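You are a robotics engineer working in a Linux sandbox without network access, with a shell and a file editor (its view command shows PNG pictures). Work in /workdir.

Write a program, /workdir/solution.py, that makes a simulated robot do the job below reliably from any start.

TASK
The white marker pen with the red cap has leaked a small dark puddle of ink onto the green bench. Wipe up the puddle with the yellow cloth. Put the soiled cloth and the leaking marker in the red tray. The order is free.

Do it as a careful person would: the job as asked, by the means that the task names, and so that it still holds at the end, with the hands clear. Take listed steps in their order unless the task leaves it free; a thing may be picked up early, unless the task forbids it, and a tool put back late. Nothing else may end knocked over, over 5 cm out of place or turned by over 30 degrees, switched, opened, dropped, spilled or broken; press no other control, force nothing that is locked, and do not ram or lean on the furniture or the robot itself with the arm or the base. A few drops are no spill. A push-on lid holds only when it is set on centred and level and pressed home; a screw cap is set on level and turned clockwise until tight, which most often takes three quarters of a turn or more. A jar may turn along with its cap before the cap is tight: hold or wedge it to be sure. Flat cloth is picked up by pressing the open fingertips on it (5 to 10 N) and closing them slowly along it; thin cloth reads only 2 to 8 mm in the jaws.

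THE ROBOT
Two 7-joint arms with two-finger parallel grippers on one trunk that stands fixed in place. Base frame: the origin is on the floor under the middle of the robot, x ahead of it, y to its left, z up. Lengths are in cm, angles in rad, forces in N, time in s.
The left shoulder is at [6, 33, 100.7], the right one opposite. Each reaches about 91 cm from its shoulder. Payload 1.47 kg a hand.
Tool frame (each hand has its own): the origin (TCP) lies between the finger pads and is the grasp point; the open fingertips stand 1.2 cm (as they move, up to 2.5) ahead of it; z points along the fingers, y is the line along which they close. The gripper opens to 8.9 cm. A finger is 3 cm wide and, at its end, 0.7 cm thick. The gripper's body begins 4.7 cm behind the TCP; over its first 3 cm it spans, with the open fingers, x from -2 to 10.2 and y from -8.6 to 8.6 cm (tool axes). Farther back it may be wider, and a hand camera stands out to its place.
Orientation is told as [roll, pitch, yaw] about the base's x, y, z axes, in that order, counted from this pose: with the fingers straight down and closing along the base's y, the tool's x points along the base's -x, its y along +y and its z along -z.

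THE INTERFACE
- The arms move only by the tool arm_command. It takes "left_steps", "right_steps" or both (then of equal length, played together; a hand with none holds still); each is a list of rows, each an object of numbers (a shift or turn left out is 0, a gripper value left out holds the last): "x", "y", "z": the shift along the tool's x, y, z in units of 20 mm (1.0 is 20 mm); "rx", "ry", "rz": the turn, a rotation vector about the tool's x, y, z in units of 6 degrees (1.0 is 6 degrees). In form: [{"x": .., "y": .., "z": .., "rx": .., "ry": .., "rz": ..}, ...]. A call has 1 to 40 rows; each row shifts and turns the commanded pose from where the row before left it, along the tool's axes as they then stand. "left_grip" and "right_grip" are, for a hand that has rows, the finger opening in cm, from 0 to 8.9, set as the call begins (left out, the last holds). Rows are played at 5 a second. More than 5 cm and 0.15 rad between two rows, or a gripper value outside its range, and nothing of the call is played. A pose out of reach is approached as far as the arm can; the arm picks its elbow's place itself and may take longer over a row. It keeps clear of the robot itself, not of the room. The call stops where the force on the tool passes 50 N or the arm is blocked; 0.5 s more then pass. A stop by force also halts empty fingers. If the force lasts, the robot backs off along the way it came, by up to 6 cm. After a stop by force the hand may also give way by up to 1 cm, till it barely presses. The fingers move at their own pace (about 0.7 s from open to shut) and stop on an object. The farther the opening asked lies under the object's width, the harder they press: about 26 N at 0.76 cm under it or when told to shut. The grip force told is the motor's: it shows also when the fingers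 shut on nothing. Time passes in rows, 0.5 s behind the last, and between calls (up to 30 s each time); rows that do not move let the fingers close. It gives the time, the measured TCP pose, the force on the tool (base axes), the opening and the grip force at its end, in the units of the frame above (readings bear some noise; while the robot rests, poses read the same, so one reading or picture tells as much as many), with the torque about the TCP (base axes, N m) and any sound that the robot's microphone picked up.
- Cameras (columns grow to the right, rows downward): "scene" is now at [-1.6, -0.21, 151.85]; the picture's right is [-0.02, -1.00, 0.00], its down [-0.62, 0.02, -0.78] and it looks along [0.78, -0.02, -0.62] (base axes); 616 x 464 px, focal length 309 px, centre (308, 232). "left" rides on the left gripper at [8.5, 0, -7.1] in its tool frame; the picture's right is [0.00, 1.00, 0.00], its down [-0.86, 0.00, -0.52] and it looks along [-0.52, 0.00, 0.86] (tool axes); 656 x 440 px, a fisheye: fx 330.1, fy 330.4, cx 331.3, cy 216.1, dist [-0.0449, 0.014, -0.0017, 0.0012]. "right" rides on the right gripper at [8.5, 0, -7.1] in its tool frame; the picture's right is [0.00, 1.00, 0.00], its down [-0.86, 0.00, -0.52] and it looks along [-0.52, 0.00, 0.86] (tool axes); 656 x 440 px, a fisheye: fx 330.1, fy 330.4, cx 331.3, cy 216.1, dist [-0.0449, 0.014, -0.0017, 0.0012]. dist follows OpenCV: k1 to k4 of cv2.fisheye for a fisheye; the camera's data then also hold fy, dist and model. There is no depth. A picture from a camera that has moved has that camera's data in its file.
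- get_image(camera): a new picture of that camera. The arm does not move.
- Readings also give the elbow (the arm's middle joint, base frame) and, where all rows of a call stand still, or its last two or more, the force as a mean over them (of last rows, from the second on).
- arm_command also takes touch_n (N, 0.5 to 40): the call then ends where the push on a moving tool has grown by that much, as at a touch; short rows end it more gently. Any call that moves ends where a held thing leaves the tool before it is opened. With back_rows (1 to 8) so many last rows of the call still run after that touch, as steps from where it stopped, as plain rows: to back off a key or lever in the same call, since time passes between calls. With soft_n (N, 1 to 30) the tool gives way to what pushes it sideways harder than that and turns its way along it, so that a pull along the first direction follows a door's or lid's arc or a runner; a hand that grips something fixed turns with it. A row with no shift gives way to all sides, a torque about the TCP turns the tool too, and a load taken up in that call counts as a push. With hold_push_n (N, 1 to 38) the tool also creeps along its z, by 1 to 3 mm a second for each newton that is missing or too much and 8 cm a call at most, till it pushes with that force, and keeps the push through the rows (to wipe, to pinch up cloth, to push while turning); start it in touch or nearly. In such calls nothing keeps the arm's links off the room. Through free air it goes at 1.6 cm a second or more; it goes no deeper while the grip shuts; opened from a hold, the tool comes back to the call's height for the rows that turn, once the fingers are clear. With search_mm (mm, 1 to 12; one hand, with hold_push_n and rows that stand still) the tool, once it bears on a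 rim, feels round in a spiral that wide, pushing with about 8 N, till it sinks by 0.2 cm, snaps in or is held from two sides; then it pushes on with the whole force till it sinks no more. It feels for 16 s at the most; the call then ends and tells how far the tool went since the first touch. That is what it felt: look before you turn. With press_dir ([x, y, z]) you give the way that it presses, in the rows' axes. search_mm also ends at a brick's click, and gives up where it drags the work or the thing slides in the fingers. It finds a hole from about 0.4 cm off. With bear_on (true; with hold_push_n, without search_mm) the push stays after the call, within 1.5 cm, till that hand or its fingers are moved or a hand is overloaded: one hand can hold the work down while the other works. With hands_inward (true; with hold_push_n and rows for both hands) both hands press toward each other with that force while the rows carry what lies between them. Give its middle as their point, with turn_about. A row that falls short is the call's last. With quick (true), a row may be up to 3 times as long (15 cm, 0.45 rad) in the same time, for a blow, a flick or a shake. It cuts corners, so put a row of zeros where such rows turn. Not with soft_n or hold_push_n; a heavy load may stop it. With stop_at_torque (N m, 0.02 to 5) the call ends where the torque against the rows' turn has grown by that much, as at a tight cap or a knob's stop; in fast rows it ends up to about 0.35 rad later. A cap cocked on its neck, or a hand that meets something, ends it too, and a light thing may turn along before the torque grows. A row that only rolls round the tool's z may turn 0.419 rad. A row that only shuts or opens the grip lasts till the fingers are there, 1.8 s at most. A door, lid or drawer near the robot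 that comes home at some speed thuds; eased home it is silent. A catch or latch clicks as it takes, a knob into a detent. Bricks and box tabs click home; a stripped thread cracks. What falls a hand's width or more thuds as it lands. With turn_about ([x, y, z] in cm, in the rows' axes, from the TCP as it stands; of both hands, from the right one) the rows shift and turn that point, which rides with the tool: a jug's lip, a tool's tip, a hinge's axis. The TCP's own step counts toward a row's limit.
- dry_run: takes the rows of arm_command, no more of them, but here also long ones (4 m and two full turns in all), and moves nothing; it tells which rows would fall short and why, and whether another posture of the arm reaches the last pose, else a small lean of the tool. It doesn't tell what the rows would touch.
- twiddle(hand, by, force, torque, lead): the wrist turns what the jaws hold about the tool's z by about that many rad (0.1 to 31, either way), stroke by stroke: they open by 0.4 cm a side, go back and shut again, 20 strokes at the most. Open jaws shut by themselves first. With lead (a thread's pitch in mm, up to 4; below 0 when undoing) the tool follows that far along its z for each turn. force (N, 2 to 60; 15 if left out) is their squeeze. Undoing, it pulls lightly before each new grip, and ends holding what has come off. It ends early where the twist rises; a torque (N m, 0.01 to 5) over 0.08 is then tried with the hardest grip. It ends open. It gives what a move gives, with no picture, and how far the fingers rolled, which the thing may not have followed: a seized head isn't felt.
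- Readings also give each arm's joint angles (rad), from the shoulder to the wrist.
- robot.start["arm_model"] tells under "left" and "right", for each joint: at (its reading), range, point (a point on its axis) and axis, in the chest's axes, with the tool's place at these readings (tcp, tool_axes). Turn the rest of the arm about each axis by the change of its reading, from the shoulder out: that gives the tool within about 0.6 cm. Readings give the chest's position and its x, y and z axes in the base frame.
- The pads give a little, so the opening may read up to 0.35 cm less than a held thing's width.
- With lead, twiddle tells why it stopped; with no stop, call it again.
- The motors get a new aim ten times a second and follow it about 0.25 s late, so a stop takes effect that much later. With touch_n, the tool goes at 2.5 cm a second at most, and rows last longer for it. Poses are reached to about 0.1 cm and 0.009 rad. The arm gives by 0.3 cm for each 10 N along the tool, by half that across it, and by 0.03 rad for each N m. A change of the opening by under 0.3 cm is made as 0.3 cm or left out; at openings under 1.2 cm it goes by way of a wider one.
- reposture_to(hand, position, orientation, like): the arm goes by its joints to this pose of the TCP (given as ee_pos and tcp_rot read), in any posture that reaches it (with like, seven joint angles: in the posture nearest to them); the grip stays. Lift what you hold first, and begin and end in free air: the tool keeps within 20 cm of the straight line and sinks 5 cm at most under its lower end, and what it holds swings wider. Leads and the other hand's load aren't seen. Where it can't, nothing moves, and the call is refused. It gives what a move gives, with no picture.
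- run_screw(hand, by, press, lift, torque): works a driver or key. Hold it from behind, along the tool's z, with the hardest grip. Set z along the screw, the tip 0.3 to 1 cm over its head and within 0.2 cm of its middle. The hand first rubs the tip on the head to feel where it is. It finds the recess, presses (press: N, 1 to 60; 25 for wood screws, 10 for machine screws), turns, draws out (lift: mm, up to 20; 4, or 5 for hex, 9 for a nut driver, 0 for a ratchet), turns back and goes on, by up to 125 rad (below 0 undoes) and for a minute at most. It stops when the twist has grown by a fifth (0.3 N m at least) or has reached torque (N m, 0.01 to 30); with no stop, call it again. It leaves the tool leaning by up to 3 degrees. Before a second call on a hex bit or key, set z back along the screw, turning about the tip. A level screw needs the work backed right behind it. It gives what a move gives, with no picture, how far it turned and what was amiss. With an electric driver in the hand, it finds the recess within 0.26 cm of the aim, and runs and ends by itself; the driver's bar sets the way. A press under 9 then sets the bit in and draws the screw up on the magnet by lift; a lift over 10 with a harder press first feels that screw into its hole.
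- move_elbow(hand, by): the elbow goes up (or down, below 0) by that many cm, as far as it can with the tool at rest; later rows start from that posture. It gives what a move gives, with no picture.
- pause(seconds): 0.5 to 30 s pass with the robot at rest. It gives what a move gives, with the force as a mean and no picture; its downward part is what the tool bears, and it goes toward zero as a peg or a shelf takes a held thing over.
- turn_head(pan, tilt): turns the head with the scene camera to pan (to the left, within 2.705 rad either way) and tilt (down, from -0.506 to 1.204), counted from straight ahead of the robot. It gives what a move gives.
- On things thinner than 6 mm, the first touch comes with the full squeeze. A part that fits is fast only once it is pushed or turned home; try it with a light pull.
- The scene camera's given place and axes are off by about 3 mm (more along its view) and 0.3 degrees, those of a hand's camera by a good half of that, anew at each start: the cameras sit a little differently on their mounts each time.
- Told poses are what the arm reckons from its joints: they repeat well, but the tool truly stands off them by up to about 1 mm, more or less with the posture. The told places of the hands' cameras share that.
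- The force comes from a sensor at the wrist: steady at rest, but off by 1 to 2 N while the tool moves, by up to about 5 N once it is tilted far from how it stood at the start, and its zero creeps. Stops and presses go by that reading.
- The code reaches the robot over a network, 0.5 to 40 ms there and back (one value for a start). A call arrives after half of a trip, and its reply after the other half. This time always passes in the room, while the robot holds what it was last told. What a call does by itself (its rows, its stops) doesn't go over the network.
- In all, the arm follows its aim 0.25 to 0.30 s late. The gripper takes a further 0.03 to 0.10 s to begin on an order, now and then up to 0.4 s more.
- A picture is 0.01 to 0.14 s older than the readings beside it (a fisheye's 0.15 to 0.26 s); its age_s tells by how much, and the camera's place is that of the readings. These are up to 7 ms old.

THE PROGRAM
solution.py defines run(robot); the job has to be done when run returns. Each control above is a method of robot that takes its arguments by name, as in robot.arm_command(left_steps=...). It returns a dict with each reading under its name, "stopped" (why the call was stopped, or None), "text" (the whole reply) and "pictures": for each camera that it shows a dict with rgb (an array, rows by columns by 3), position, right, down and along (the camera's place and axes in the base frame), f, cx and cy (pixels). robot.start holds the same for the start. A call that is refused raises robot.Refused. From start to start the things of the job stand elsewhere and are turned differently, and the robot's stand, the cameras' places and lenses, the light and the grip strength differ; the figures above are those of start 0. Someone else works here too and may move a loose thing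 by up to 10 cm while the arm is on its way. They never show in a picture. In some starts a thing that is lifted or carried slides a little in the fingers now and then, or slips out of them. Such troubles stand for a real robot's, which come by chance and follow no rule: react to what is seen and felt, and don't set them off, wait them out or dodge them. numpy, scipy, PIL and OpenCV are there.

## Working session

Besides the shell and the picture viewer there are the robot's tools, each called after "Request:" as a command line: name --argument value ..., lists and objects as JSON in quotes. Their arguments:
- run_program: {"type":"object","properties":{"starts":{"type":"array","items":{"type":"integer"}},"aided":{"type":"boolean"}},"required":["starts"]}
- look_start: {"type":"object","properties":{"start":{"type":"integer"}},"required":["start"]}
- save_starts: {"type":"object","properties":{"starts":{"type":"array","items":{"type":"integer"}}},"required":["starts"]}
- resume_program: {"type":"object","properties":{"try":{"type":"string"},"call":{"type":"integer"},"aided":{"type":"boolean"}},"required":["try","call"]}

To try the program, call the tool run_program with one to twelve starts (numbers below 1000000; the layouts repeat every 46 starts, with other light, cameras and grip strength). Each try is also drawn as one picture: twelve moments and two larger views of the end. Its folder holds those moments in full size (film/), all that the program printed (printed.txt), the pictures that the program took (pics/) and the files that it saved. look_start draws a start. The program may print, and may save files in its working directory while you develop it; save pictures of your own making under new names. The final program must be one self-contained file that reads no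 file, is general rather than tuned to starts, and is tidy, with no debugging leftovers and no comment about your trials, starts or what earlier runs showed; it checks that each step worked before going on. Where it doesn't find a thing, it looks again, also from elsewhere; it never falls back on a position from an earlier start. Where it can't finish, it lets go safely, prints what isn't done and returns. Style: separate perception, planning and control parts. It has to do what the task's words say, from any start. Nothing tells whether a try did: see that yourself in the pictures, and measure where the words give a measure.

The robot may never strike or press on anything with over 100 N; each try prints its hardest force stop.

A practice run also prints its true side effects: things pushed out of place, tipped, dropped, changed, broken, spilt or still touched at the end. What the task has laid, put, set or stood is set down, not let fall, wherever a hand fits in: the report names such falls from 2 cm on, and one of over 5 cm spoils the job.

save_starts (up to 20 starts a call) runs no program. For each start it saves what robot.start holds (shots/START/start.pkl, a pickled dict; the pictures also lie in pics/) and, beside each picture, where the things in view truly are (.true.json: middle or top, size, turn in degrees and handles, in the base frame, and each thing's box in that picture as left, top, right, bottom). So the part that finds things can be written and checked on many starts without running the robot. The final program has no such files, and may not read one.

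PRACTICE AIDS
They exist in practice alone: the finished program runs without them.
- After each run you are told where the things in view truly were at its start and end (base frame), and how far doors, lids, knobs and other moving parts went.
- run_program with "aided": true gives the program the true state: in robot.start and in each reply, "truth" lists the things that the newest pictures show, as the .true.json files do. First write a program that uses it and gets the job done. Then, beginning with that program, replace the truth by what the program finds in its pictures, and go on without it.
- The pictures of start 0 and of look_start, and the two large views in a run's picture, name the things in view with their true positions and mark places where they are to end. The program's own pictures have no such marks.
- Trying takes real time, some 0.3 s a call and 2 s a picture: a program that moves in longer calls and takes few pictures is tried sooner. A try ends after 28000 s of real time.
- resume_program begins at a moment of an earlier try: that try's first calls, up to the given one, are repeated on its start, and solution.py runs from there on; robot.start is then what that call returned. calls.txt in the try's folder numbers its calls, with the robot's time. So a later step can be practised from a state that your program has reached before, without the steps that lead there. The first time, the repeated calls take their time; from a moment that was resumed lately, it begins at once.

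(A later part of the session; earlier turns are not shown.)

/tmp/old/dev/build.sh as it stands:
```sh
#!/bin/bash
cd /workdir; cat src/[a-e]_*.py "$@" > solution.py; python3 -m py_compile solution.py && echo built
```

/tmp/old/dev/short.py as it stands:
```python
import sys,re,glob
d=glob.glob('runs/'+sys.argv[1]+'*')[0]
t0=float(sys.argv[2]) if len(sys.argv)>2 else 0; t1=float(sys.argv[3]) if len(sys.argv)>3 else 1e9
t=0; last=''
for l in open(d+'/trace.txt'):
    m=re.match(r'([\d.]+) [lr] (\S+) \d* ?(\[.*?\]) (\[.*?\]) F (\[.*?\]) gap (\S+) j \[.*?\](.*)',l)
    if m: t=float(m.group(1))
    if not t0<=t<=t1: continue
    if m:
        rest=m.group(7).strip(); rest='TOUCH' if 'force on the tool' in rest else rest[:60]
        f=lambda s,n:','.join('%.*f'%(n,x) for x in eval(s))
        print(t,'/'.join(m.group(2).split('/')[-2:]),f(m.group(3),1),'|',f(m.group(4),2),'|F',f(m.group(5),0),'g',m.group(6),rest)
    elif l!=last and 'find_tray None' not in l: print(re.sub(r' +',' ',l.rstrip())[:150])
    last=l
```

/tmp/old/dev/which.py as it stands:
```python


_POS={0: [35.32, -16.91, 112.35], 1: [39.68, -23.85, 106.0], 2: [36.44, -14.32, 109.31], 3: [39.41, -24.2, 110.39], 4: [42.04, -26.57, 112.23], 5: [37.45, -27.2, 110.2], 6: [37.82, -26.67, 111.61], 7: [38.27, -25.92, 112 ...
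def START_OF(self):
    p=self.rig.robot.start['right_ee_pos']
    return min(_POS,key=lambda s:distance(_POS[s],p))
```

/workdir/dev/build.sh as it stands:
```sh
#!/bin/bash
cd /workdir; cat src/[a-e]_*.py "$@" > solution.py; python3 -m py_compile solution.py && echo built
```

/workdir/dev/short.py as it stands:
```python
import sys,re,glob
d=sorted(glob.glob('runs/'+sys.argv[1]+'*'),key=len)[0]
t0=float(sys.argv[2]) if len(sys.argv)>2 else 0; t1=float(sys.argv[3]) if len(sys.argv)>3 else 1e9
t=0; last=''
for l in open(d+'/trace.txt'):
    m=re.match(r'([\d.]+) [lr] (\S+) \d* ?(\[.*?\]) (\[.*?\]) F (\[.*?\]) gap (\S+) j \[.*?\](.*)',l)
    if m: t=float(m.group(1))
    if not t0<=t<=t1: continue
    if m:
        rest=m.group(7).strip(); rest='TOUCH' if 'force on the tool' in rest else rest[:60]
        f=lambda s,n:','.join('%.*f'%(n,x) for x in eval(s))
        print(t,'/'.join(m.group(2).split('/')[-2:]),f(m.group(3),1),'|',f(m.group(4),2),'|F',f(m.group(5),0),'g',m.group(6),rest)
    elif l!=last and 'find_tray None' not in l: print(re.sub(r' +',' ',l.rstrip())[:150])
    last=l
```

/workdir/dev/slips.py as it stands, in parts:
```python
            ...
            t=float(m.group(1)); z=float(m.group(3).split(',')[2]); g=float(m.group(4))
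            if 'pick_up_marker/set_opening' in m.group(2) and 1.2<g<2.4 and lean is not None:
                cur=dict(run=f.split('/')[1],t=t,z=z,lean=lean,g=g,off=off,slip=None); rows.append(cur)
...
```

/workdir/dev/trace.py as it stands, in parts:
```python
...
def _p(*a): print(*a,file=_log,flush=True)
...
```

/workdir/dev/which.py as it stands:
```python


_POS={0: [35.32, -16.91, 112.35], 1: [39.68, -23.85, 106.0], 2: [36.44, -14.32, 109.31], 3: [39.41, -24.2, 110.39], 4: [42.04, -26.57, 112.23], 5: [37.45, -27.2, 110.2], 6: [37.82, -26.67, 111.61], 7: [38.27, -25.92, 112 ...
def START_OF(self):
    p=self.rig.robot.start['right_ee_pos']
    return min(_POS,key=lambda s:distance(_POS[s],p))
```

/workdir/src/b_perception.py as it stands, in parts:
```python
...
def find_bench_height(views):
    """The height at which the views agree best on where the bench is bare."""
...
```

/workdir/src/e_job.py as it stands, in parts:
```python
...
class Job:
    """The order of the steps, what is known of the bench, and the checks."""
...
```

Request:
run_program --starts '[3,9,15,21,27,16,22,28,7,11,2,12]' --aided true

```text
start 3: the program ran to its end; ended at 149 s after 84 calls; force stops 0; side effects: none; picture: runs/037_start3/film.png
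truly, at the start (base frame, cm): 
truly, at the end (base frame, cm):

start 9: the program ran to its end; ended at 153 s after 84 calls; force stops 0; side effects: none; picture: runs/037_start9/film.png
truly, at the start (base frame, cm): cleaning cloth middle [56.8, 19.8, 76.1], its own corners [[46.7, 27.8, 76.1], [48.7, 10.2, 76.1], [66.3, 12.0, 76.1], [64.4, 29.6, 76.1]], 100% lying open; reject tray middle [70.0, -17.0, 78.7], turned 0.0 degrees; marker pen middle [52.0, -32.0, 76.9], turned -20.0 degrees; lamp bracket middle [58.2, -48.1, 90.0], turned 85.0 degrees; lamp bracket middle [55.4, -49.9, 89.6], turned 83.0 degrees; lamp bracket middle [57.2, -45.6, 84.6], turned 112.0 degrees; lamp bracket middle [59.6, -45.7, 87.4], turned -99.0 degrees; lamp bracket middle [55.5, -48.9, 84.1], turned -45.0 degrees; lamp bracket middle [55.6, -46.2, 83.1], turned -26.0 degrees; lamp bracket middle [60.8, -46.9, 84.1], turned 6.0 degrees; lamp bracket middle [56.5, -53.4, 86.0], turned -24.0 degrees; thumb screw middle [59.8, 0.5, 76.8], turned -10.0 degrees; lamp bracket middle [55.4, -53.8, 85.3], turned -117.0 degrees; lamp bracket middle [67.6, -43.4, 87.5], turned -123.0 degrees; thumb screw middle [62.2, 4.2, 76.8], turned 170.0 degrees; lamp bracket middle [58.3, -46.5, 79.9], turned 26.0 degrees
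truly, at the end (base frame, cm):

start 15: the program ran to its end; ended at 146 s after 75 calls; force stops 0; side effects: none; picture: runs/037_start15/film.png
truly, at the start (base frame, cm): 
truly, at the end (base frame, cm):

start 21: the program ran to its end; ended at 165 s after 94 calls; force stops 0; side effects: none; picture: runs/037_start21/film.png
truly, at the start (base frame, cm): cleaning cloth middle [61.8, 19.8, 76.1], its own corners [[51.7, 27.8, 76.1], [53.7, 10.2, 76.1], [71.3, 12.0, 76.1], [69.4, 29.6, 76.1]], 100% lying open; reject tray middle [75.0, -17.0, 78.7], turned 0.0 degrees; marker pen middle [55.6, -19.8, 76.9], turned -171.0 degrees; lamp bracket middle [63.2, -48.1, 90.0], turned 85.0 degrees; lamp bracket middle [60.4, -49.9, 89.6], turned 83.0 degrees; lamp bracket middle [62.2, -45.6, 84.6], turned 112.0 degrees; lamp bracket middle [64.6, -45.7, 87.4], turned -99.0 degrees; lamp bracket middle [60.6, -46.2, 83.1], turned -26.0 degrees; lamp bracket middle [60.5, -48.9, 84.1], turned -45.0 degrees; lamp bracket middle [65.8, -46.9, 84.1], turned 6.0 degrees; lamp bracket middle [61.5, -53.4, 86.0], turned -24.0 degrees; lamp bracket middle [60.4, -53.8, 85.3], turned -117.0 degrees; lamp bracket middle [72.6, -43.4, 87.5], turned -123.0 degrees; lamp bracket middle [67.5, -44.6, 81.4], turned 176.0 degrees; lamp bracket middle [63.3, -46.5, 79.9], turned 26.0 degrees; thumb screw middle [64.8, 0.5, 76.8], turned -10.0 degrees
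truly, at the end (base frame, cm):

start 27: the program ran to its end; ended at 133 s after 78 calls; force stops 0; side effects: none; picture: runs/037_start27/film.png
truly, at the start (base frame, cm): 
truly, at the end (base frame, cm):

start 16: the program ran to its end; ended at 170 s after 92 calls; force stops 0; side effects: none; picture: runs/037_start16/film.png
truly, at the start (base frame, cm): cleaning cloth middle [66.8, 19.8, 76.1], its own corners [[56.7, 27.8, 76.1], [58.7, 10.2, 76.1], [76.3, 12.0, 76.1], [74.4, 29.6, 76.1]], 100% lying open; reject tray middle [80.0, -17.0, 78.7], turned 0.0 degrees; marker pen middle [65.4, -30.9, 76.9], turned 79.0 degrees; lamp bracket middle [68.2, -48.1, 90.0], turned 85.0 degrees; lamp bracket middle [67.2, -45.6, 84.6], turned 112.0 degrees; lamp bracket middle [65.4, -49.9, 89.6], turned 83.0 degrees; lamp bracket middle [69.6, -45.7, 87.4], turned -99.0 degrees; lamp bracket middle [65.6, -46.2, 83.1], turned -26.0 degrees; lamp bracket middle [65.5, -48.9, 84.1], turned -45.0 degrees; lamp bracket middle [70.8, -46.9, 84.1], turned 6.0 degrees
truly, at the end (base frame, cm):

start 22: the program ran to its end; ended at 171 s after 94 calls; force stops 0; side effects: none; picture: runs/037_start22/film.png
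truly, at the start (base frame, cm): 
truly, at the end (base frame, cm):

start 28: the program ran to its end; ended at 190 s after 109 calls; force stops 0; side effects: none; picture: runs/037_start28/film.png
truly, at the start (base frame, cm): 
truly, at the end (base frame, cm): 
stow_marker: the marker slipped out of the right hand

start 7: the program ran to its end; ended at 162 s after 92 calls; force stops 0; side effects: none; picture: runs/037_start7/film.png
truly, at the start (base frame, cm): cleaning cloth middle [66.8, 19.8, 76.1], its own corners [[56.7, 27.8, 76.1], [58.7, 10.2, 76.1], [76.3, 12.0, 76.1], [74.4, 29.6, 76.1]], 100% lying open; reject tray middle [78.5, -17.4, 78.7], turned 87.0 degrees; marker pen middle [59.7, -27.5, 76.9], turned 133.0 degrees; lamp bracket middle [65.4, -49.9, 89.6], turned 83.0 degrees; lamp bracket middle [68.2, -48.1, 90.0], turned 85.0 degrees; lamp bracket middle [67.2, -45.6, 84.6], turned 112.0 degrees; lamp bracket middle [65.5, -48.9, 84.1], turned -45.0 degrees
truly, at the end (base frame, cm): 
stow_marker: the tray stood too near the marker

start 11: the program ran to its end; ended at 173 s after 94 calls; force stops 0; side effects: none; picture: runs/037_start11/film.png
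truly, at the start (base frame, cm): cleaning cloth middle [66.8, 14.8, 76.1], its own corners [[56.7, 22.8, 76.1], [58.7, 5.2, 76.1], [76.3, 7.0, 76.1], [74.4, 24.6, 76.1]], 100% lying open; reject tray middle [80.0, -22.0, 78.7], turned 0.0 degrees; marker pen middle [61.6, -29.0, 76.9], turned 128.0 degrees; lamp bracket middle [67.2, -50.6, 84.6], turned 112.0 degrees; thumb screw middle [69.8, -4.5, 76.8], turned -10.0 degrees; lamp bracket middle [65.4, -54.9, 89.6], turned 83.0 degrees; lamp bracket middle [65.6, -51.2, 83.1], turned -26.0 degrees; lamp bracket middle [68.2, -53.1, 90.0], turned 85.0 degrees; lamp bracket middle [69.6, -50.7, 87.4], turned -99.0 degrees
truly, at the end (base frame, cm): 
stow_marker: the tray stood too near the marker

start 2: the program ran to its end; ended at 161 s after 90 calls; force stops 0; side effects: none; picture: runs/037_start2/film.png
truly, at the start (base frame, cm): cleaning cloth middle [66.8, 24.8, 76.1], its own corners [[56.7, 32.8, 76.1], [58.7, 15.2, 76.1], [76.3, 17.0, 76.1], [74.4, 34.6, 76.1]], 100% lying open; reject tray middle [80.0, -12.0, 78.7], turned 0.0 degrees; marker pen middle [71.4, -29.4, 76.9], turned 16.0 degrees
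truly, at the end (base frame, cm): 
stow_marker: the tray stood too near the marker

start 12: the program crashed; ended at 51 s after 29 calls; force stops 0; side effects: none; picture: runs/037_start12/film.png
truly, at the start (base frame, cm): cleaning cloth middle [66.8, 14.8, 76.1], its own corners [[56.7, 22.8, 76.1], [58.7, 5.2, 76.1], [76.3, 7.0, 76.1], [74.4, 24.6, 76.1]], 100% lying open; reject tray middle [80.0, -22.0, 78.7], turned 0.0 degrees; marker pen middle [57.5, -29.7, 76.9], turned -102.0 degrees; lamp bracket middle [65.4, -54.9, 89.6], turned 83.0 degrees; lamp bracket middle [67.2, -50.6, 84.6], turned 112.0 degrees; lamp bracket middle [68.2, -53.1, 90.0], turned 85.0 degrees
truly, at the end (base frame, cm): 
Traceback (most recent call last):
  File "solution.py", line 1560, in run
    Job(robot).run()
    ~~~~~~~~~~~~~~^^
  File "solution.py", line 1663, in _run
    if self.persist(self.survey): self.persist(self.stow_marker)
                                  ~~~~~~~~~~~~^^^^^^^^^^^^^^^^^^
  File "solution.py", line 1532, in persist
    step()
    ~~~~^^
  File "solution.py", line 1651, in _hooked
    self.travel(arm,first.backed(12),opening=5.0); arm.feel(first)
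                    ^^^^^^^^^^^^
AttributeError: 'NoneType' object has no attribute 'backed'
```

```bash
cd /workdir; for s in 3 9 15 21 27 16 22 28 7 11 2; do echo "== $s"; python3 dev/short.py 037_start$s | sed -n '/HOOK END/,$p' | grep -E "plan_rolling|plan_dragging|plan_marker_grasp \[|!!|left the|drag_marker_clear/feel.*TOUCH" | cut -c1-110 | uniq | head -26 | sed -E 's/pick_up_marker\///; s/ > //' ; done | head -130; python3 dev/short.py 037_start28 135 190
```

```text
== 3
plan_marker_grasp [ 55.94 -31.78 79.57] yaw -176 lean [ 20. -20.] stroke None
plan_dragging [ 56. -26.39 79.67] yaw -180 lean [20. -0.]
109.7 drag_marker_clear/feel 56.0,-26.4,79.8 | 0.00,0.35,3.14 |F 0,0,0 g 1.8 TOUCH
111.8 drag_marker_clear/feel 56.0,-26.4,79.8 | 0.00,0.35,3.14 |F -0,0,1 g 1.8 TOUCH
plan_marker_grasp [ 61. -26.22 78.57] yaw -180 lean [0. 0.] stroke None
plan_dragging None
== 9
plan_marker_grasp [ 51.6 -36.65 79.44] yaw -176 lean [ 21. -20.] stroke None
plan_dragging [ 51.55 -31.67 79.54] yaw -180 lean [20. 0.]
111.3 drag_marker_clear/feel 51.5,-31.6,79.7 | 0.00,0.35,-3.14 |F -0,-0,1 g 1.77 TOUCH
113.7 drag_marker_clear/feel 51.5,-31.6,79.7 | 0.00,0.35,-3.14 |F -0,-0,1 g 1.77 TOUCH
plan_marker_grasp [ 56.03 -31.13 78.44] yaw -180 lean [0. 0.] stroke None
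plan_dragging None
== 15
plan_rolling [ 70.27 -37.26 80.37] yaw -90 lean [ 0. -16.] stroke [-0.01810252 2.94183685]
plan_marker_grasp [ 70.31 -35.18 79.07] yaw -180 lean [ 0. -18.] stroke None
plan_dragging None
== 21
plan_rolling [ 64.78 -37.06 80.36] yaw -90 lean [ 0. -16.] stroke [-0.01694887 2.94184372]
plan_marker_grasp [ 64.82 -34.92 79.05] yaw -180 lean [ 0. -18.] stroke None
plan_dragging [ 67.05 -31.96 79.1 ] yaw -180 lean [-0. -0.]
plan_marker_grasp [ 67.23 -31.6 78.61] yaw -180 lean [0. 3.] stroke None
plan_dragging None
== 27
plan_marker_grasp [ 59.98 -28.24 78.8 ] yaw -180 lean [-0. -9.] stroke None
plan_dragging None
== 16
plan_rolling [ 68.73 -37.52 80.29] yaw -90 lean [ -0. -20.] stroke [0.00751015 2.90952924]
plan_marker_grasp [ 64.82 -35.73 79.07] yaw -181 lean [ -0. -21.] stroke None
plan_dragging [ 61.29 -30.67 79.15] yaw -180 lean [-0. 0.]
plan_marker_grasp [ 65.46 -30.54 78.45] yaw -180 lean [0. 0.] stroke None
plan_dragging None
== 22
plan_rolling [ 64.7 -37.6 80.31] yaw -91 lean [ -0. -20.] stroke [0.0350979 2.90932723]
plan_marker_grasp [ 60.23 -35.7 79.33] yaw -178 lean [ 10. -21.] stroke None
plan_dragging [ 56.81 -30.77 79.46] yaw -180 lean [10. 0.]
plan_marker_grasp [ 61.35 -30.47 78.48] yaw -180 lean [0. 0.] stroke None
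plan_dragging None
== 28
plan_rolling [ 65.25 -37.95 80.35] yaw -89 lean [ 0. -20.] stroke [-0.05615312 2.90899701]
plan_marker_grasp [ 59.67 -35.84 79.58] yaw -174 lean [ 31. -19.] stroke None
plan_dragging [ 56.27 -30.9 79.66] yaw -180 lean [30. -0.]
plan_marker_grasp [ 61.3 -30.86 78.51] yaw -180 lean [0. 0.] stroke None
plan_dragging None
154.9 lift_marker/feel 61.3,-30.9,85.8 | 0.00,0.00,-3.14 |F 0,0,-0 g 0.0 stopped in row 16 (right hand): the h
!! stow_marker: the marker slipped out of the right hand
plan_marker_grasp [ 60.06 -30.83 78.51] yaw -180 lean [0. 0.] stroke None
plan_dragging None
== 7
plan_rolling [ 79.55 -35.57 80.26] yaw -92 lean [ 16. -12.] stroke [0.0810574 2.96611405]
plan_rolling [ 79.78 -33.1 80.29] yaw -91 lean [ 8. -0.] stroke [-0.03558803 -2.99978891]
!! stow_marker: the tray stood too near the marker
plan_marker_grasp [ 79.84 -33.3 79.07] yaw -180 lean [10. -9.] stroke None
plan_dragging None
== 11
plan_rolling [ 74.09 -33.81 80.04] yaw -92 lean [ 1. 20.] stroke [-0.01708542 -0.58165691]
!! stow_marker: the tray stood too near the marker
plan_marker_grasp [ 74.45 -32.74 79.1 ] yaw -180 lean [-0. 15.] stroke None
plan_dragging [ 72.22 -36.14 79.14] yaw -180 lean [0. 0.]
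132.6 drag_marker_clear/feel 72.2,-36.1,79.2 | -0.00,0.00,-3.14 |F -0,0,1 g 1.67 TOUCH
plan_marker_grasp [ 71.83 -36.52 78.62] yaw -180 lean [0. 0.] stroke None
plan_dragging None
== 2
plan_rolling [ 78.89 -24.29 80.3 ] yaw -90 lean [ 8. 12.] stroke [ 0.01739787 -2.9671704 ]
!! stow_marker: the tray stood too near the marker
plan_marker_grasp [ 78.61 -24.49 79.1 ] yaw -180 lean [10. 12.] stroke None
plan_dragging [ 73.44 -26.78 79.04] yaw -180 lean [10. 0.]
plan_marker_grasp [ 73.82 -26.38 78.46] yaw -179 lean [0. 0.] stroke None
plan_dragging None
135.2 travel/move 62.6,-30.8,99.9 | 0.00,-0.01,3.14 |F 0,-0,-0 g 8.84 
135.9 travel/move 62.5,-30.9,100.1 | -0.01,0.00,3.14 |F -0,0,-0 g 8.84 
 > find_marker [ 62.3 -30.86] -179.6
 > find_tray [ 75.34 -16.99] 0.0
 > plan_marker_grasp [ 61.3 -30.86 78.51] yaw -180 lean [0. 0.] stroke None
138.0 travel/move 61.3,-30.8,97.0 | 0.00,0.00,-3.14 |F -0,0,-0 g 3.04 
139.7 travel/move 61.4,-30.9,91.6 | 0.00,0.00,-3.14 |F 0,-0,-0 g 3.04 
 > find_marker [ 62.28 -30.82] 179.9
142.1 come_down/move 61.3,-30.7,86.5 | -0.01,0.00,-3.13 |F 0,-0,-0 g 3.04 
145.4 come_down/feel 61.2,-30.9,79.5 | 0.00,-0.01,-3.14 |F 0,0,-0 g 3.04 
147.4 come_down/feel 61.4,-30.9,78.5 | 0.00,-0.01,-3.14 |F 0,-0,0 g 3.04 TOUCH
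148.5 come_down/feel 61.4,-30.9,78.5 | 0.00,0.00,-3.14 |F -0,-0,-0 g 3.04 TOUCH
150.6 close_on_marker/set_opening 61.4,-30.9,78.5 | 0.00,0.00,-3.14 |F -0,-0,2 g 1.76 
 > find_marker_shift -0.25
 > plan_dragging None
 > plan_drawing_out [ 61.37 -30.87 78.85] yaw -180 lean [0. 0.]
151.5 lift_marker/feel 61.3,-30.9,78.8 | 0.00,0.00,-3.14 |F -0,0,-0 g 1.76 
154.9 lift_marker/feel 61.3,-30.9,85.8 | 0.00,0.00,-3.14 |F 0,0,-0 g 0.0 stopped in row 16 (right hand): the held thing left the tool
156.1 lift_marker/feel 61.3,-30.9,85.8 | 0.00,0.00,-3.14 |F 0,0,-1 g 0.0 
!! stow_marker: the marker slipped out of the right hand
158.2 _run/free_hands 61.2,-30.9,97.1 | 0.00,0.00,-3.14 |F 0,-0,-0 g 3.0 
159.4 travel/move 62.3,-30.8,100.0 | 0.00,0.00,-3.14 |F 0,0,-1 g 8.88 
 > find_marker [ 60.06 -30.83] 179.9
 > find_tray [ 75.34 -16.99] 0.0
 > find_marker [ 60.06 -30.83] 179.9
 > find_tray [ 75.34 -16.99] 0.0
 > plan_marker_grasp [ 60.06 -30.83 78.51] yaw -180 lean [0. 0.] stroke None
161.8 travel/move 60.0,-30.8,97.1 | 0.00,-0.00,3.14 |F -0,-0,0 g 2.96 
162.7 travel/move 60.1,-30.9,91.5 | 0.00,0.00,-3.14 |F 0,0,0 g 2.96 
 > find_marker [ 60.19 -30.87] 179.9
164.3 come_down/move 60.1,-30.9,86.5 | 0.00,0.00,3.14 |F 0,-0,-0 g 2.96 
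167.6 come_down/feel 60.1,-30.9,79.5 | 0.00,0.00,3.14 |F 0,0,-0 g 2.96 
169.5 come_down/feel 60.0,-30.9,78.5 | 0.00,0.00,3.14 |F -0,-0,0 g 2.96 TOUCH
170.6 come_down/feel 60.0,-30.9,78.5 | 0.00,0.00,3.14 |F 0,-0,0 g 2.96 TOUCH
171.9 close_on_marker/set_opening 60.0,-30.9,78.5 | 0.00,0.00,-3.14 |F 0,-0,0 g 1.64 
 > find_marker_shift 0.0
 > plan_dragging None
 > plan_drawing_out [ 60.04 -30.85 78.83] yaw -180 lean [ 0. -0.]
172.8 lift_marker/feel 60.1,-30.8,78.8 | 0.00,0.00,-3.14 |F 0,-0,-0 g 1.64 
176.6 lift_marker/feel 60.0,-30.9,86.3 | 0.00,0.00,-3.14 |F 0,0,-0 g 1.64 
 > plan_marker_placing [ 75.19 -14.51 79.52] yaw -180 lean [ 0. 20.]
 > plan_low_route [array([ 60. , -30.9, 86.6]), array([ 75.2, -17.1, 86.5])]
179.3 lay_marker_in_tray/move 75.3,-17.1,86.5 | -0.35,-0.00,3.14 |F 0,-0,-0 g 1.64 
 > find_marker_shift 0.0
 > find_tray [ 75.34 -16.99] 0.0
183.6 lay_marker_in_tray/feel 75.1,-14.5,79.4 | -0.35,-0.00,3.14 |F -0,0,-0 g 1.64 
184.8 release/set_opening 75.1,-14.5,79.5 | -0.35,-0.00,-3.14 |F 0,0,1 g 2.92 
185.7 lay_marker_in_tray/release 75.1,-14.5,79.5 | -0.35,-0.00,-3.14 |F 0,0,1 g 2.92 
187.5 lay_marker_in_tray/move 75.1,-17.9,88.8 | -0.35,0.00,-3.14 |F 0,-0,-0 g 2.96 
188.8 travel/move 73.7,-21.3,97.1 | -0.35,0.00,-3.14 |F 0,-0,0 g 2.96 
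189.9 travel/move 72.6,-17.7,99.8 | -0.02,0.11,-3.14 |F 0,0,0 g 8.88 
 > find_tray [ 75.34 -16.99] 0.0
 > find_marker [ 77.2 -13.94] -179.8
```

```bash
cd /workdir; rm -rf keep/src_v5a; cp -r src keep/src_v5a; cat > dev/hook_first.py <<'E'


# ---- dev hook: the first views show nothing
_fv=Job.first_views
def _first(self):
    skip=1+START_OF(self)%3*2
    for i,v in enumerate(_fv(self)):
        _p('VIEWS',i,find_bench_height(v))
        if i>=skip: yield v
Job.first_views=_first
E
dev/build.sh dev/trace.py dev/which.py dev/hook_first.py
```

```text
built
```

Request:
run_program --starts '[0,1,32,24,7,14]' --aided true

```text
start 0: the program ran to its end; ended at 145 s after 82 calls; force stops 0; side effects: none; picture: runs/038_start0/film.png
truly, at the start (base frame, cm): cleaning cloth middle [61.8, 19.8, 76.1], its own corners [[51.7, 27.8, 76.1], [53.7, 10.2, 76.1], [71.3, 12.0, 76.1], [69.4, 29.6, 76.1]], 100% lying open; reject tray middle [75.0, -17.0, 78.7], turned 0.0 degrees; marker pen middle [68.7, -30.8, 76.9], turned -173.0 degrees; thumb screw middle [64.8, 0.5, 76.8], turned -10.0 degrees; thumb screw middle [67.2, 4.2, 76.8], turned 170.0 degrees; thumb screw middle [67.8, -1.0, 76.8], turned 60.0 degrees
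truly, at the end (base frame, cm): 
truly, parts that move: belt speed dial turns from -45 (shut) to 45 (open) degrees: 0 at the start, 0 to 0 on the way, 0 at the end; belt stop button slides from 0 (shut) to 4 (open) mm: -0 at the start, -0 to -0 on the way, -0 at the end
done

start 1: the program ran to its end; ended at 350 s after 206 calls; force stops 0; side effects: none; picture: runs/038_start1/film.png
truly, at the start (base frame, cm): cleaning cloth middle [56.8, 19.8, 76.1], its own corners [[46.7, 27.8, 76.1], [48.7, 10.2, 76.1], [66.3, 12.0, 76.1], [64.4, 29.6, 76.1]], 100% lying open; reject tray middle [70.0, -17.0, 78.7], turned 0.0 degrees; marker pen middle [64.4, -34.5, 76.9], turned -173.0 degrees; lamp bracket middle [57.2, -45.6, 84.6], turned 112.0 degrees; lamp bracket middle [58.2, -48.1, 90.0], turned 85.0 degrees; lamp bracket middle [55.4, -49.9, 89.6], turned 83.0 degrees; lamp bracket middle [59.6, -45.7, 87.4], turned -99.0 degrees; lamp bracket middle [55.6, -46.2, 83.1], turned -26.0 degrees; lamp bracket middle [55.5, -48.9, 84.1], turned -45.0 degrees; lamp bracket middle [60.8, -46.9, 84.1], turned 6.0 degrees; lamp bracket middle [56.5, -53.4, 86.0], turned -24.0 degrees; lamp bracket middle [62.5, -44.6, 81.4], turned 176.0 degrees; lamp bracket middle [67.6, -43.4, 87.5], turned -123.0 degrees; lamp bracket middle [58.3, -46.5, 79.9], turned 26.0 degrees; lamp bracket middle [55.4, -53.8, 85.3], turned -117.0 degrees; lamp bracket middle [57.1, -48.1, 77.8], turned -88.0 degrees
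truly, at the end (base frame, cm): 
truly, parts that move: belt speed dial turns from -45 (shut) to 45 (open) degrees: 0 at the start, 0 to 0 on the way, 0 at the end; belt stop button slides from 0 (shut) to 4 (open) mm: -0 at the start, -0 to -0 on the way, -0 at the end
stow_marker: the marker does not come away from the wall
done

start 32: the program ran to its end; ended at 165 s after 108 calls; force stops 0; side effects: none; picture: runs/038_start32/film.png
truly, at the start (base frame, cm): cleaning cloth middle [31.8, 29.8, 76.1], its own corners [[21.7, 37.8, 76.1], [23.7, 20.2, 76.1], [41.3, 22.0, 76.1], [39.4, 39.6, 76.1]], 100% lying open; reject tray middle [45.0, -7.0, 78.7], turned 0.0 degrees; marker pen middle [36.4, -24.0, 76.9], turned -4.0 degrees; lamp bracket middle [43.9, -35.8, 88.7], turned -76.0 degrees; lamp bracket middle [42.6, -33.4, 87.5], turned -123.0 degrees; lamp bracket middle [34.6, -35.7, 87.4], turned -99.0 degrees; lamp bracket middle [33.2, -38.1, 90.0], turned 85.0 degrees; lamp bracket middle [42.8, -35.8, 84.3], turned -1.0 degrees; lamp bracket middle [32.2, -35.6, 84.6], turned 112.0 degrees; lamp bracket middle [50.6, -32.1, 80.8], turned 18.0 degrees; lamp bracket middle [50.7, -36.2, 86.6], turned -56.0 degrees; lamp bracket middle [43.8, -39.6, 86.5], turned -162.0 degrees; lamp bracket middle [44.7, -39.2, 84.7], turned 172.0 degrees; lamp bracket middle [37.5, -34.6, 81.4], turned 176.0 degrees; lamp bracket middle [35.8, -36.9, 84.1], turned 6.0 degrees; lamp bracket middle [41.2, -38.8, 86.2], turned -70.0 degrees
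truly, at the end (base frame, cm): 
truly, parts that move: belt power switch turns from 0 (shut) to 90 (open) degrees: 0 at the start, 0 to 0 on the way, 0 at the end; belt start button slides from 0 (shut) to 4 (open) mm: -0 at the start, -0 to -0 on the way, -0 at the end; belt stop button slides from 0 (shut) to 4 (open) mm: -0 at the start, -0 to -0 on the way, -0 at the end; belt speed dial turns from -45 (shut) to 45 (open) degrees: 0 at the start, 0 to 0 on the way, 0 at the end
done

start 24: the program ran to its end; ended at 156 s after 86 calls; force stops 0; side effects: none; picture: runs/038_start24/film.png
truly, at the start (base frame, cm): cleaning cloth middle [66.8, 19.8, 76.1], its own corners [[56.7, 27.8, 76.1], [58.7, 10.2, 76.1], [76.3, 12.0, 76.1], [74.4, 29.6, 76.1]], 100% lying open; reject tray middle [80.0, -17.0, 78.7], turned 0.0 degrees; marker pen middle [61.2, -30.6, 76.9], turned -10.0 degrees; lamp bracket middle [65.4, -49.9, 89.6], turned 83.0 degrees; lamp bracket middle [68.2, -48.1, 90.0], turned 85.0 degrees; lamp bracket middle [67.2, -45.6, 84.6], turned 112.0 degrees; lamp bracket middle [65.5, -48.9, 84.1], turned -45.0 degrees; lamp bracket middle [65.6, -46.2, 83.1], turned -26.0 degrees; lamp bracket middle [69.6, -45.7, 87.4], turned -99.0 degrees; lamp bracket middle [66.5, -53.4, 86.0], turned -24.0 degrees; lamp bracket middle [70.8, -46.9, 84.1], turned 6.0 degrees; lamp bracket middle [65.4, -53.8, 85.3], turned -117.0 degrees; lamp bracket middle [68.3, -46.5, 79.9], turned 26.0 degrees; lamp bracket middle [72.5, -44.6, 81.4], turned 176.0 degrees; lamp bracket middle [67.1, -48.1, 77.8], turned -88.0 degrees; lamp bracket middle [77.6, -43.4, 87.5], turned -123.0 degrees
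truly, at the end (base frame, cm): 
truly, parts that move: belt speed dial turns from -45 (shut) to 45 (open) degrees: 0 at the start, 0 to 0 on the way, 0 at the end
done

start 7: the program ran to its end; ended at 156 s after 94 calls; force stops 0; side effects: none; picture: runs/038_start7/film.png
truly, at the start (base frame, cm): cleaning cloth middle [66.8, 19.8, 76.1], its own corners [[56.7, 27.8, 76.1], [58.7, 10.2, 76.1], [76.3, 12.0, 76.1], [74.4, 29.6, 76.1]], 100% lying open; reject tray middle [78.5, -17.4, 78.7], turned 87.0 degrees; marker pen middle [59.7, -27.5, 76.9], turned 133.0 degrees; lamp bracket middle [65.4, -49.9, 89.6], turned 83.0 degrees; lamp bracket middle [68.2, -48.1, 90.0], turned 85.0 degrees; lamp bracket middle [67.2, -45.6, 84.6], turned 112.0 degrees; lamp bracket middle [65.5, -48.9, 84.1], turned -45.0 degrees
truly, at the end (base frame, cm): 
truly, parts that move: belt speed dial turns from -45 (shut) to 45 (open) degrees: 0 at the start, 0 to 0 on the way, 0 at the end; belt stop button slides from 0 (shut) to 4 (open) mm: -0 at the start, -0 to -0 on the way, -0 at the end; belt start button slides from 0 (shut) to 4 (open) mm: -0 at the start, -0 to -0 on the way, -0 at the end; belt power switch turns from 0 (shut) to 90 (open) degrees: 0 at the start, 0 to 0 on the way, 0 at the end
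done

start 14: the program ran to its end; ended at 340 s after 190 calls; force stops 1, the hardest at 50 N; side effects: none; picture: runs/038_start14/film.png
truly, at the start (base frame, cm): cleaning cloth middle [56.8, 24.8, 76.1], its own corners [[46.7, 32.8, 76.1], [48.7, 15.2, 76.1], [66.3, 17.0, 76.1], [64.4, 34.6, 76.1]], 100% lying open; reject tray middle [70.0, -12.0, 78.7], turned 0.0 degrees; marker pen middle [52.2, -19.3, 76.9], turned -64.0 degrees; lamp bracket middle [57.2, -40.6, 84.6], turned 112.0 degrees; lamp bracket middle [58.2, -43.1, 90.0], turned 85.0 degrees; lamp bracket middle [55.4, -44.9, 89.6], turned 83.0 degrees; lamp bracket middle [59.6, -40.7, 87.4], turned -99.0 degrees; lamp bracket middle [55.6, -41.2, 83.1], turned -26.0 degrees; lamp bracket middle [55.5, -43.9, 84.1], turned -45.0 degrees; lamp bracket middle [60.8, -41.9, 84.1], turned 6.0 degrees; lamp bracket middle [56.5, -48.4, 86.0], turned -24.0 degrees; lamp bracket middle [55.4, -48.8, 85.3], turned -117.0 degrees; lamp bracket middle [62.5, -39.6, 81.4], turned 176.0 degrees; lamp bracket middle [58.3, -41.5, 79.9], turned 26.0 degrees; lamp bracket middle [67.6, -38.4, 87.5], turned -123.0 degrees; lamp bracket middle [57.1, -43.1, 77.8], turned -88.0 degrees
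truly, at the end (base frame, cm): 
survey: the right hand was stopped on its way
done
```

```bash
cd /workdir; grep -h VIEWS runs/038_start*/trace.txt | tr '\n' ';'; echo; python3 dev/short.py 038_start14 0 200 | grep -v "^ > find_tray" | cut -c1-150 | head -150
```

```text
VIEWS 0 76.5;VIEWS 1 76.25;VIEWS 0 75.5;VIEWS 1 75.75;VIEWS 2 76.25;VIEWS 3 78.25;VIEWS 0 76.25;VIEWS 1 76.25;VIEWS 2 76.5;VIEWS 3 77.25;VIEWS 4 76.25;VIEWS 5 76.5;VIEWS 6 67.75;VIEWS 0 76.25;VIEWS 1 76.0;VIEWS 2 76.5;VIEWS 3 77.0;VIEWS 4 76.25;VIEWS 5 76.25;VIEWS 0 76.5;VIEWS 1 76.25;VIEWS 0 76.0;VIEWS 1 76.75;VIEWS 2 76.0;VIEWS 3 77.5;VIEWS 4 75.75;VIEWS 5 76.0;VIEWS 0 76.25;VIEWS 1 76.5;VIEWS 2 76.5;VIEWS 3 76.25;
 > find_bench_height 76.25
VIEWS 0 76.25
1.6 first_views/move 46.0,-24.0,112.7 | 0.00,-0.00,-0.28 |F 0,-0,-0 g 8.88 
3.4 first_views/move 46.0,24.0,112.7 | -0.00,-0.00,0.28 |F 0,0,0 g 8.88 
 > find_bench_height 76.25
VIEWS 1 76.25
7.4 first_views/move 46.0,-4.2,112.7 | 0.00,0.01,0.13 |F 0,0,0 g 8.88 
9.2 first_views/move 46.0,44.0,112.8 | 0.01,-0.00,0.77 |F 0,0,-0 g 8.88 
 > find_bench_height 76.5
VIEWS 2 76.5
14.6 first_views/move 45.9,-43.8,112.7 | 0.00,-0.00,-0.77 |F 0,-0,-0 g 8.88 
17.5 first_views/move 46.1,4.0,112.8 | -0.01,0.00,-0.13 |F -0,0,0 g 8.88 
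 > find_bench_height 77.25
VIEWS 3 77.25
22.5 first_views/move 24.1,-24.1,112.7 | -0.00,-0.00,-0.03 |F -0,-0,-0 g 8.88 
25.0 first_views/move 24.0,24.0,112.7 | 0.01,-0.00,0.04 |F 0,-0,0 g 8.88 
 > find_bench_height 76.25
VIEWS 4 76.25
28.5 first_views/move 24.0,-4.0,112.8 | 0.00,0.00,0.51 |F -1,-0,0 g 8.88 
30.9 first_views/move 24.0,44.1,112.7 | -0.00,0.00,1.05 |F 0,0,0 g 8.88 
 > find_bench_height 76.5
VIEWS 5 76.5
 > find_bench_height 76.5
36.8 first_views/move 24.1,-44.0,112.7 | 0.00,-0.00,-1.04 |F -0,0,0 g 8.88 
40.2 first_views/move 24.0,4.0,112.8 | -0.00,0.00,-0.51 |F 0,0,-0 g 8.88 
 > find_bench_height 67.75
VIEWS 6 67.75
 > find_bench_height 67.75
47.3 travel/move 26.0,61.1,108.8 | 0.00,-0.00,1.45 |F 0,-0,0 g 8.88 
50.0 r reposture_to [49.94, -25.02, 108.76] [-0.002, -0.002, -0.321] [0.33, -0.11, -0.14, 1.815, -0.017, 1.435, -2.625] None
52.1 travel/move 63.7,-16.0,91.7 | 0.00,0.01,-0.32 |F 0,-0,-0 g 8.88 
 > plan_free_spot [ 55.5 -16.5]
54.2 travel/move 55.6,-16.4,88.8 | 0.00,-0.00,-0.18 |F 0,-0,-0 g 2.97 
55.8 travel/move 55.5,-16.5,78.4 | -0.00,0.00,-0.18 |F -2,0,4 g 2.97 TOUCH
!! survey: the right hand was stopped on its way
58.5 free_hands 55.6,-16.5,88.6 | -0.00,0.00,-0.18 |F -0,-0,-0 g 2.97 
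 > find_bench_height 76.25
VIEWS 0 76.25
61.7 first_views/move 46.0,-23.9,112.7 | 0.01,0.00,-0.28 |F 0,0,-0 g 2.97 
64.9 first_views/move 46.1,24.0,112.7 | 0.00,0.00,0.28 |F 0,-0,0 g 8.88 
 > find_bench_height 76.0
VIEWS 1 76.0
68.5 first_views/move 45.9,-4.0,112.6 | -0.01,0.00,0.12 |F -0,-0,-0 g 2.97 
70.2 first_views/move 46.0,44.0,112.7 | -0.00,0.00,0.77 |F -0,-0,0 g 8.88 
 > find_bench_height 76.5
VIEWS 2 76.5
74.7 first_views/move 46.0,-44.1,112.7 | 0.00,-0.00,-0.77 |F 0,-0,-0 g 2.97 
77.7 first_views/move 46.0,4.1,112.9 | 0.00,-0.00,-0.13 |F 0,-1,0 g 8.88 
 > find_bench_height 77.0
VIEWS 3 77.0
82.0 first_views/move 24.0,-24.1,112.8 | -0.00,0.00,-0.04 |F -0,-0,-1 g 2.97 
84.6 first_views/move 24.0,24.1,112.7 | -0.00,0.00,0.04 |F 0,-0,0 g 8.88 
 > find_bench_height 76.25
VIEWS 4 76.25
88.7 first_views/move 24.1,-4.0,112.7 | 0.01,0.00,0.52 |F -0,-0,0 g 2.97 
91.1 first_views/move 24.0,44.1,112.8 | 0.00,-0.00,1.05 |F 0,-0,-0 g 8.88 
 > find_bench_height 76.25
VIEWS 5 76.25
 > find_bench_height 76.25
95.4 travel/move 26.0,60.9,108.6 | 0.00,0.01,1.45 |F 0,-0,-0 g 8.88 
99.0 travel/move 54.5,-16.8,100.4 | -0.00,0.00,-0.18 |F -0,-0,0 g 8.85 
 > plan_free_spot [52.5 4.5]
101.8 travel/move 52.6,4.4,97.3 | 0.00,-0.01,0.18 |F -0,-0,-0 g 3.0 
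103.4 travel/move 52.5,4.5,82.6 | -0.00,0.00,0.18 |F -0,0,0 g 3.0 
107.4 feel_bench/feel 52.5,4.5,78.4 | -0.00,0.00,0.18 |F -0,-1,0 g 3.0 TOUCH
108.5 feel_bench/feel 52.4,4.5,78.4 | -0.00,0.00,0.18 |F -0,-0,1 g 3.0 TOUCH
 > find_marker [ 52.55 -19.18] -63.8
 > find_cloth [58.62 22.13] area 219.125
 > find_cloth [56.37 24.74] area 329.500
 > find_cloth [59.31 20.66] area 160.500
 > find_cloth [56.08 24.84] area 335.375
111.7 travel/move 52.4,4.6,96.8 | -0.00,0.00,0.18 |F -0,-0,0 g 3.0 
113.8 travel/move 52.6,-19.3,100.0 | 0.01,-0.00,-0.22 |F 0,-0,-0 g 8.88 
 > find_marker [ 52.68 -19.27] -64.3
 > find_marker [ 52.68 -19.27] -64.3
 > plan_marker_grasp [ 52.25 -18.37 78.44] yaw -64 lean [0. 0.] stroke None
118.2 travel/move 52.2,-18.4,97.1 | -0.00,0.00,-1.12 |F -1,-0,0 g 2.97 
119.2 travel/move 52.2,-18.3,91.5 | -0.00,0.00,-1.12 |F -0,-0,0 g 2.97 
 > find_marker [ 52.63 -19.46] -63.9
121.1 come_down/move 52.2,-18.5,86.4 | 0.00,-0.01,-1.13 |F -0,-0,0 g 2.97 
124.5 come_down/feel 52.1,-18.4,79.3 | -0.00,0.00,-1.12 |F -1,-0,0 g 2.97 
126.4 come_down/feel 52.2,-18.4,78.4 | 0.00,0.00,-1.12 |F -0,0,0 g 2.97 TOUCH
127.5 come_down/feel 52.2,-18.4,78.4 | -0.00,0.00,-1.12 |F -1,-0,1 g 2.97 TOUCH
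128.9 close_on_marker/set_opening 52.2,-18.4,78.5 | 0.00,0.00,-1.13 |F -0,0,1 g 1.68 
 > find_marker_shift -0.5
 > plan_dragging None
 > plan_drawing_out [ 52.18 -18.45 78.78] yaw -65 lean [-0. 0.]
129.8 lift_marker/feel 52.2,-18.5,78.8 | 0.00,0.00,-1.13 |F -0,-0,0 g 1.68 
133.4 lift_marker/feel 52.1,-18.4,86.2 | -0.00,0.00,-1.13 |F -0,-0,-0 g 1.65 
 > plan_marker_placing [ 69.59 -14.44 79.35] yaw -0 lean [ -0. -16.]
 > plan_low_route [array([ 52.1, -18.5, 86.5]), array([ 69.6, -12.4, 86.5])]
136.4 lay_marker_in_tray/move 69.5,-12.3,86.6 | -0.28,-0.00,0.00 |F -1,-0,-0 g 1.65 
 > find_marker_shift 0.25
140.9 lay_marker_in_tray/feel 69.6,-14.4,79.3 | -0.28,-0.00,-0.00 |F -0,0,0 g 1.65 
142.0 release/set_opening 69.6,-14.4,79.3 | -0.28,-0.00,0.00 |F -1,0,0 g 2.97 
143.0 lay_marker_in_tray/release 69.6,-14.4,79.3 | -0.28,-0.00,0.00 |F -1,0,0 g 2.97 
144.9 lay_marker_in_tray/move 69.6,-11.7,89.0 | -0.28,-0.00,0.00 |F -1,-0,0 g 2.97 
146.1 travel/move 66.3,-10.6,97.0 | -0.28,-0.00,0.00 |F -1,0,-0 g 2.97 
148.3 travel/move 69.3,-12.2,99.9 | 0.01,-0.04,0.00 |F -0,-0,-0 g 8.85 
 > find_marker [ 68.94 -14.79] -179.7
 > find_puddle [54.1 -2.91] area 10.875
151.8 travel/move 54.2,-2.9,100.1 | 0.00,0.00,-0.00 |F -1,-0,-0 g 8.85 
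 > find_puddle [54.13 -2.91] area 11.188
154.0 travel/move 52.3,20.5,99.3 | 0.18,-0.15,-0.02 |F -0,-0,-1 g 8.85 
 > find_cloth [57.24 24.77] area 329.500
 > plan_pinch [56.55 24.54 78.77] yaw 18 lean [16. 5.]
157.5 travel/move 51.2,22.8,97.0 | 0.01,-0.31,0.32 |F -1,-1,-0 g 5.96 
158.4 travel/move 51.8,22.9,95.0 | -0.01,-0.30,0.33 |F -1,-0,-1 g 5.96 
 > find_cloth [56.88 24.78] area 323.375
160.0 pick_up_cloth/move 55.2,24.2,83.0 | 0.00,-0.30,0.32 |F -1,-0,-1 g 5.96 
163.0 pick_up_cloth/feel 56.3,24.5,78.5 | 0.00,-0.30,0.32 |F -0,-0,0 g 5.96 TOUCH
164.0 pick_up_cloth/feel 56.3,24.5,78.5 | 0.00,-0.30,0.32 |F 0,-0,0 g 5.96 TOUCH
165.4 fetch_cloth/pick_up_cloth 56.3,24.5,78.5 | 0.00,-0.30,0.32 |F -2,-2,8 g 5.99 
166.6 pick_up_cloth/set_opening 56.4,24.5,78.6 | 0.00,-0.30,0.32 |F -1,-2,8 g 5.21 
168.0 pick_up_cloth/set_opening 56.4,24.5,78.8 | 0.00,-0.30,0.32 |F -0,-1,8 g 4.12 
169.3 pick_up_cloth/set_opening 56.5,24.5,78.8 | 0.00,-0.30,0.32 |F -2,-3,7 g 3.08 
170.7 pick_up_cloth/set_opening 56.4,24.5,78.9 | 0.00,-0.31,0.32 |F -0,-1,7 g 1.99 
171.9 pick_up_cloth/set_opening 56.5,24.5,78.8 | 0.00,-0.30,0.32 |F 0,-2,7 g 1.09 
177.7 pick_up_cloth/set_opening 56.5,24.5,78.8 | 0.00,-0.30,0.32 |F -0,-2,7 g 0.28 
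179.9 dangle/move 56.5,24.1,97.0 | 0.19,-0.32,0.29 |F -0,-0,-1 g 0.25 
 > plan_run_up [ 51.49 -15.62 78.44] yaw -12 lean [0. 0.]
184.4 dangle/move 51.5,-15.6,97.7 | 0.01,-0.00,-0.20 |F -1,-0,-0 g 0.25 
186.8 land_cloth/move 51.5,-15.6,85.9 | 0.00,0.00,-0.21 |F -1,-0,-0 g 0.25 
190.6 land_cloth/feel 51.6,-15.6,79.0 | 0.00,0.00,-0.21 |F -1,-1,2 g 0.25 TOUCH
191.8 land_cloth/feel 51.5,-15.6,79.0 | 0.00,0.00,-0.21 |F 0,-0,1 g 0.25 
193.0 land_cloth/feel 51.6,-15.6,78.8 | 0.00,0.00,-0.21 |F -1,-1,2 g 0.25 TOUCH
194.2 land_cloth/feel 51.5,-15.6,78.8 | 0.00,0.00,-0.21 |F 0,0,3 g 0.25 
195.3 land_cloth/feel 51.5,-15.6,78.8 | 0.00,-0.00,-0.21 |F -1,-0,3 g 0.25 TOUCH
196.4 land_cloth/feel 51.5,-15.6,78.8 | 0.00,-0.00,-0.21 |F -1,-0,3 g 0.25 
197.8 wipe/slide 51.5,-15.6,78.8 | 0.00,-0.01,-0.21 |F -1,-0,6 g 0.25 
```

```bash
cd /workdir; python3 dev/short.py 038_start1 | grep -E "find_marker |plan_rolling|plan_dragging|plan_marker_grasp \[|!!|left the|slide" | uniq | cut -c1-130 | head -80
```

```text
 > find_marker [ 65.01 -34.46] -173.9
 > find_marker [ 65.03 -34.43] -173.9
 > plan_rolling [ 65. -34.18 80.35] yaw -84 lean [ 2. -16.] stroke [-0.31115514 2.92539129]
 > find_marker [ 64.73 -34.69] -172.9
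56.4 pick_up_marker/slide 65.2,-34.4,80.3 | 0.00,-0.28,-1.46 |F -1,-0,4 g 1.52 
59.0 pick_up_marker/slide 64.8,-31.5,80.1 | 0.00,-0.28,-1.46 |F -0,0,3 g 1.52 
 > find_marker [ 65.11 -37.53] -171.7
 > plan_rolling [ 64.92 -36.21 80.02] yaw -82 lean [ 3. -20.] stroke [-0.16795423 1.15163278]
 > find_marker [ 65.09 -37.71] -171.8
77.4 pick_up_marker/slide 65.0,-36.4,80.0 | 0.00,-0.35,-1.43 |F -2,0,5 g 1.47 
78.8 pick_up_marker/slide 64.8,-35.3,79.8 | 0.01,-0.35,-1.43 |F 0,0,2 g 1.43 
 > find_marker [ 64.98 -37.27] -171.9
 > plan_rolling [ 64.83 -36.23 80.12] yaw -82 lean [ 3. -20.] stroke [-0.24488327 1.72846239]
 > find_marker [ 64.94 -37.15] -171.8
96.0 pick_up_marker/slide 64.9,-36.1,80.1 | -0.00,-0.35,-1.43 |F -2,1,5 g 1.56 
97.8 pick_up_marker/slide 64.6,-34.4,79.8 | 0.00,-0.35,-1.43 |F 0,0,2 g 1.47 
 > find_marker [ 64.87 -36.53] -172.4
 > plan_rolling [ 64.81 -36.04 80.32] yaw -82 lean [ 3. -20.] stroke [-0.38536138 2.88390593]
 > find_marker [ 64.96 -36.29] -172.4
116.7 pick_up_marker/slide 64.8,-35.8,80.3 | -0.00,-0.35,-1.44 |F -3,0,5 g 1.56 
119.3 pick_up_marker/slide 64.4,-32.9,79.8 | -0.00,-0.35,-1.44 |F -0,0,2 g 1.52 
 > find_marker [ 64.74 -34.93] -173.5
 > plan_rolling [ 64.71 -34.68 80.35] yaw -84 lean [ 2. -16.] stroke [-0.33149646 2.92315614]
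 > find_marker [ 64.8 -34.75] -173.0
136.7 pick_up_marker/slide 64.8,-34.5,80.3 | 0.00,-0.28,-1.46 |F -2,-0,5 g 1.47 
139.3 pick_up_marker/slide 64.4,-31.6,80.0 | 0.01,-0.28,-1.46 |F -1,0,4 g 1.43 
 > find_marker [ 65.04 -37.61] -171.6
 > plan_rolling [ 64.84 -36.29 80.02] yaw -82 lean [ 3. -20.] stroke [-0.16971238 1.151375 ]
 > find_marker [ 65.3 -37.7] -171.9
156.8 pick_up_marker/slide 64.9,-36.5,80.0 | -0.00,-0.35,-1.43 |F -2,0,4 g 1.56 
158.2 pick_up_marker/slide 64.7,-35.3,79.8 | 0.00,-0.35,-1.43 |F 0,-0,2 g 1.52 
!! stow_marker: the marker does not come away from the wall
 > find_marker [ 64.99 -37.08] -172.2
 > plan_rolling [ 64.89 -36.31 80.22] yaw -82 lean [ 3. -20.] stroke [-0.31541431 2.30616143]
 > find_marker [ 65.06 -37.15] -171.9
177.0 pick_up_marker/slide 65.0,-36.3,80.2 | 0.01,-0.35,-1.44 |F -1,0,4 g 1.52 
179.2 pick_up_marker/slide 64.7,-34.3,79.8 | -0.00,-0.35,-1.44 |F 1,0,2 g 1.47 
 > find_marker [ 64.89 -36. ] -172.0
 > plan_rolling [ 64.82 -35.52 80.32] yaw -82 lean [ 3. -20.] stroke [-0.4028099 2.8815206]
 > find_marker [ 64.83 -36.17] -172.7
198.9 pick_up_marker/slide 64.8,-35.7,80.3 | -0.00,-0.36,-1.43 |F -2,0,5 g 1.56 
201.5 pick_up_marker/slide 64.4,-32.8,79.8 | -0.00,-0.36,-1.43 |F -0,0,2 g 1.52 
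 > find_marker [ 64.62 -34.33] -172.9
 > plan_rolling [ 64.59 -34.08 80.35] yaw -83 lean [ 2. -16.] stroke [-0.36148667 2.91959914]
 > find_marker [ 64.75 -34.48] -173.3
219.3 pick_up_marker/slide 64.6,-34.2,80.3 | 0.01,-0.28,-1.45 |F -2,-0,5 g 1.47 
221.9 pick_up_marker/slide 64.3,-31.4,80.1 | 0.01,-0.28,-1.45 |F 1,0,2 g 1.43 
 > find_marker [ 64.5 -32.83] -174.3
 > plan_marker_grasp [ 61.6 -32.62 79.28] yaw -172 lean [21. -9.] stroke None
 > find_marker [ 64.6 -32.94] -174.1
 > plan_dragging None
 > find_marker [ 71.96 -20.23] 178.2
310.6 wipe/slide 51.4,-20.6,78.9 | -0.01,0.00,2.93 |F -2,-1,7 g 0.24 
319.2 wipe/slide 55.6,-6.8,78.7 | 0.00,0.00,2.93 |F -2,-4,6 g 0.24 
327.8 wipe/slide 54.6,-8.2,78.7 | -0.01,0.00,2.93 |F 0,2,3 g 0.24 
329.2 wipe/slide 53.3,-11.5,78.6 | -0.01,0.01,2.93 |F 1,5,6 g 0.24 
 > find_marker [ 71.82 -20.07] 178.2
!! done
```

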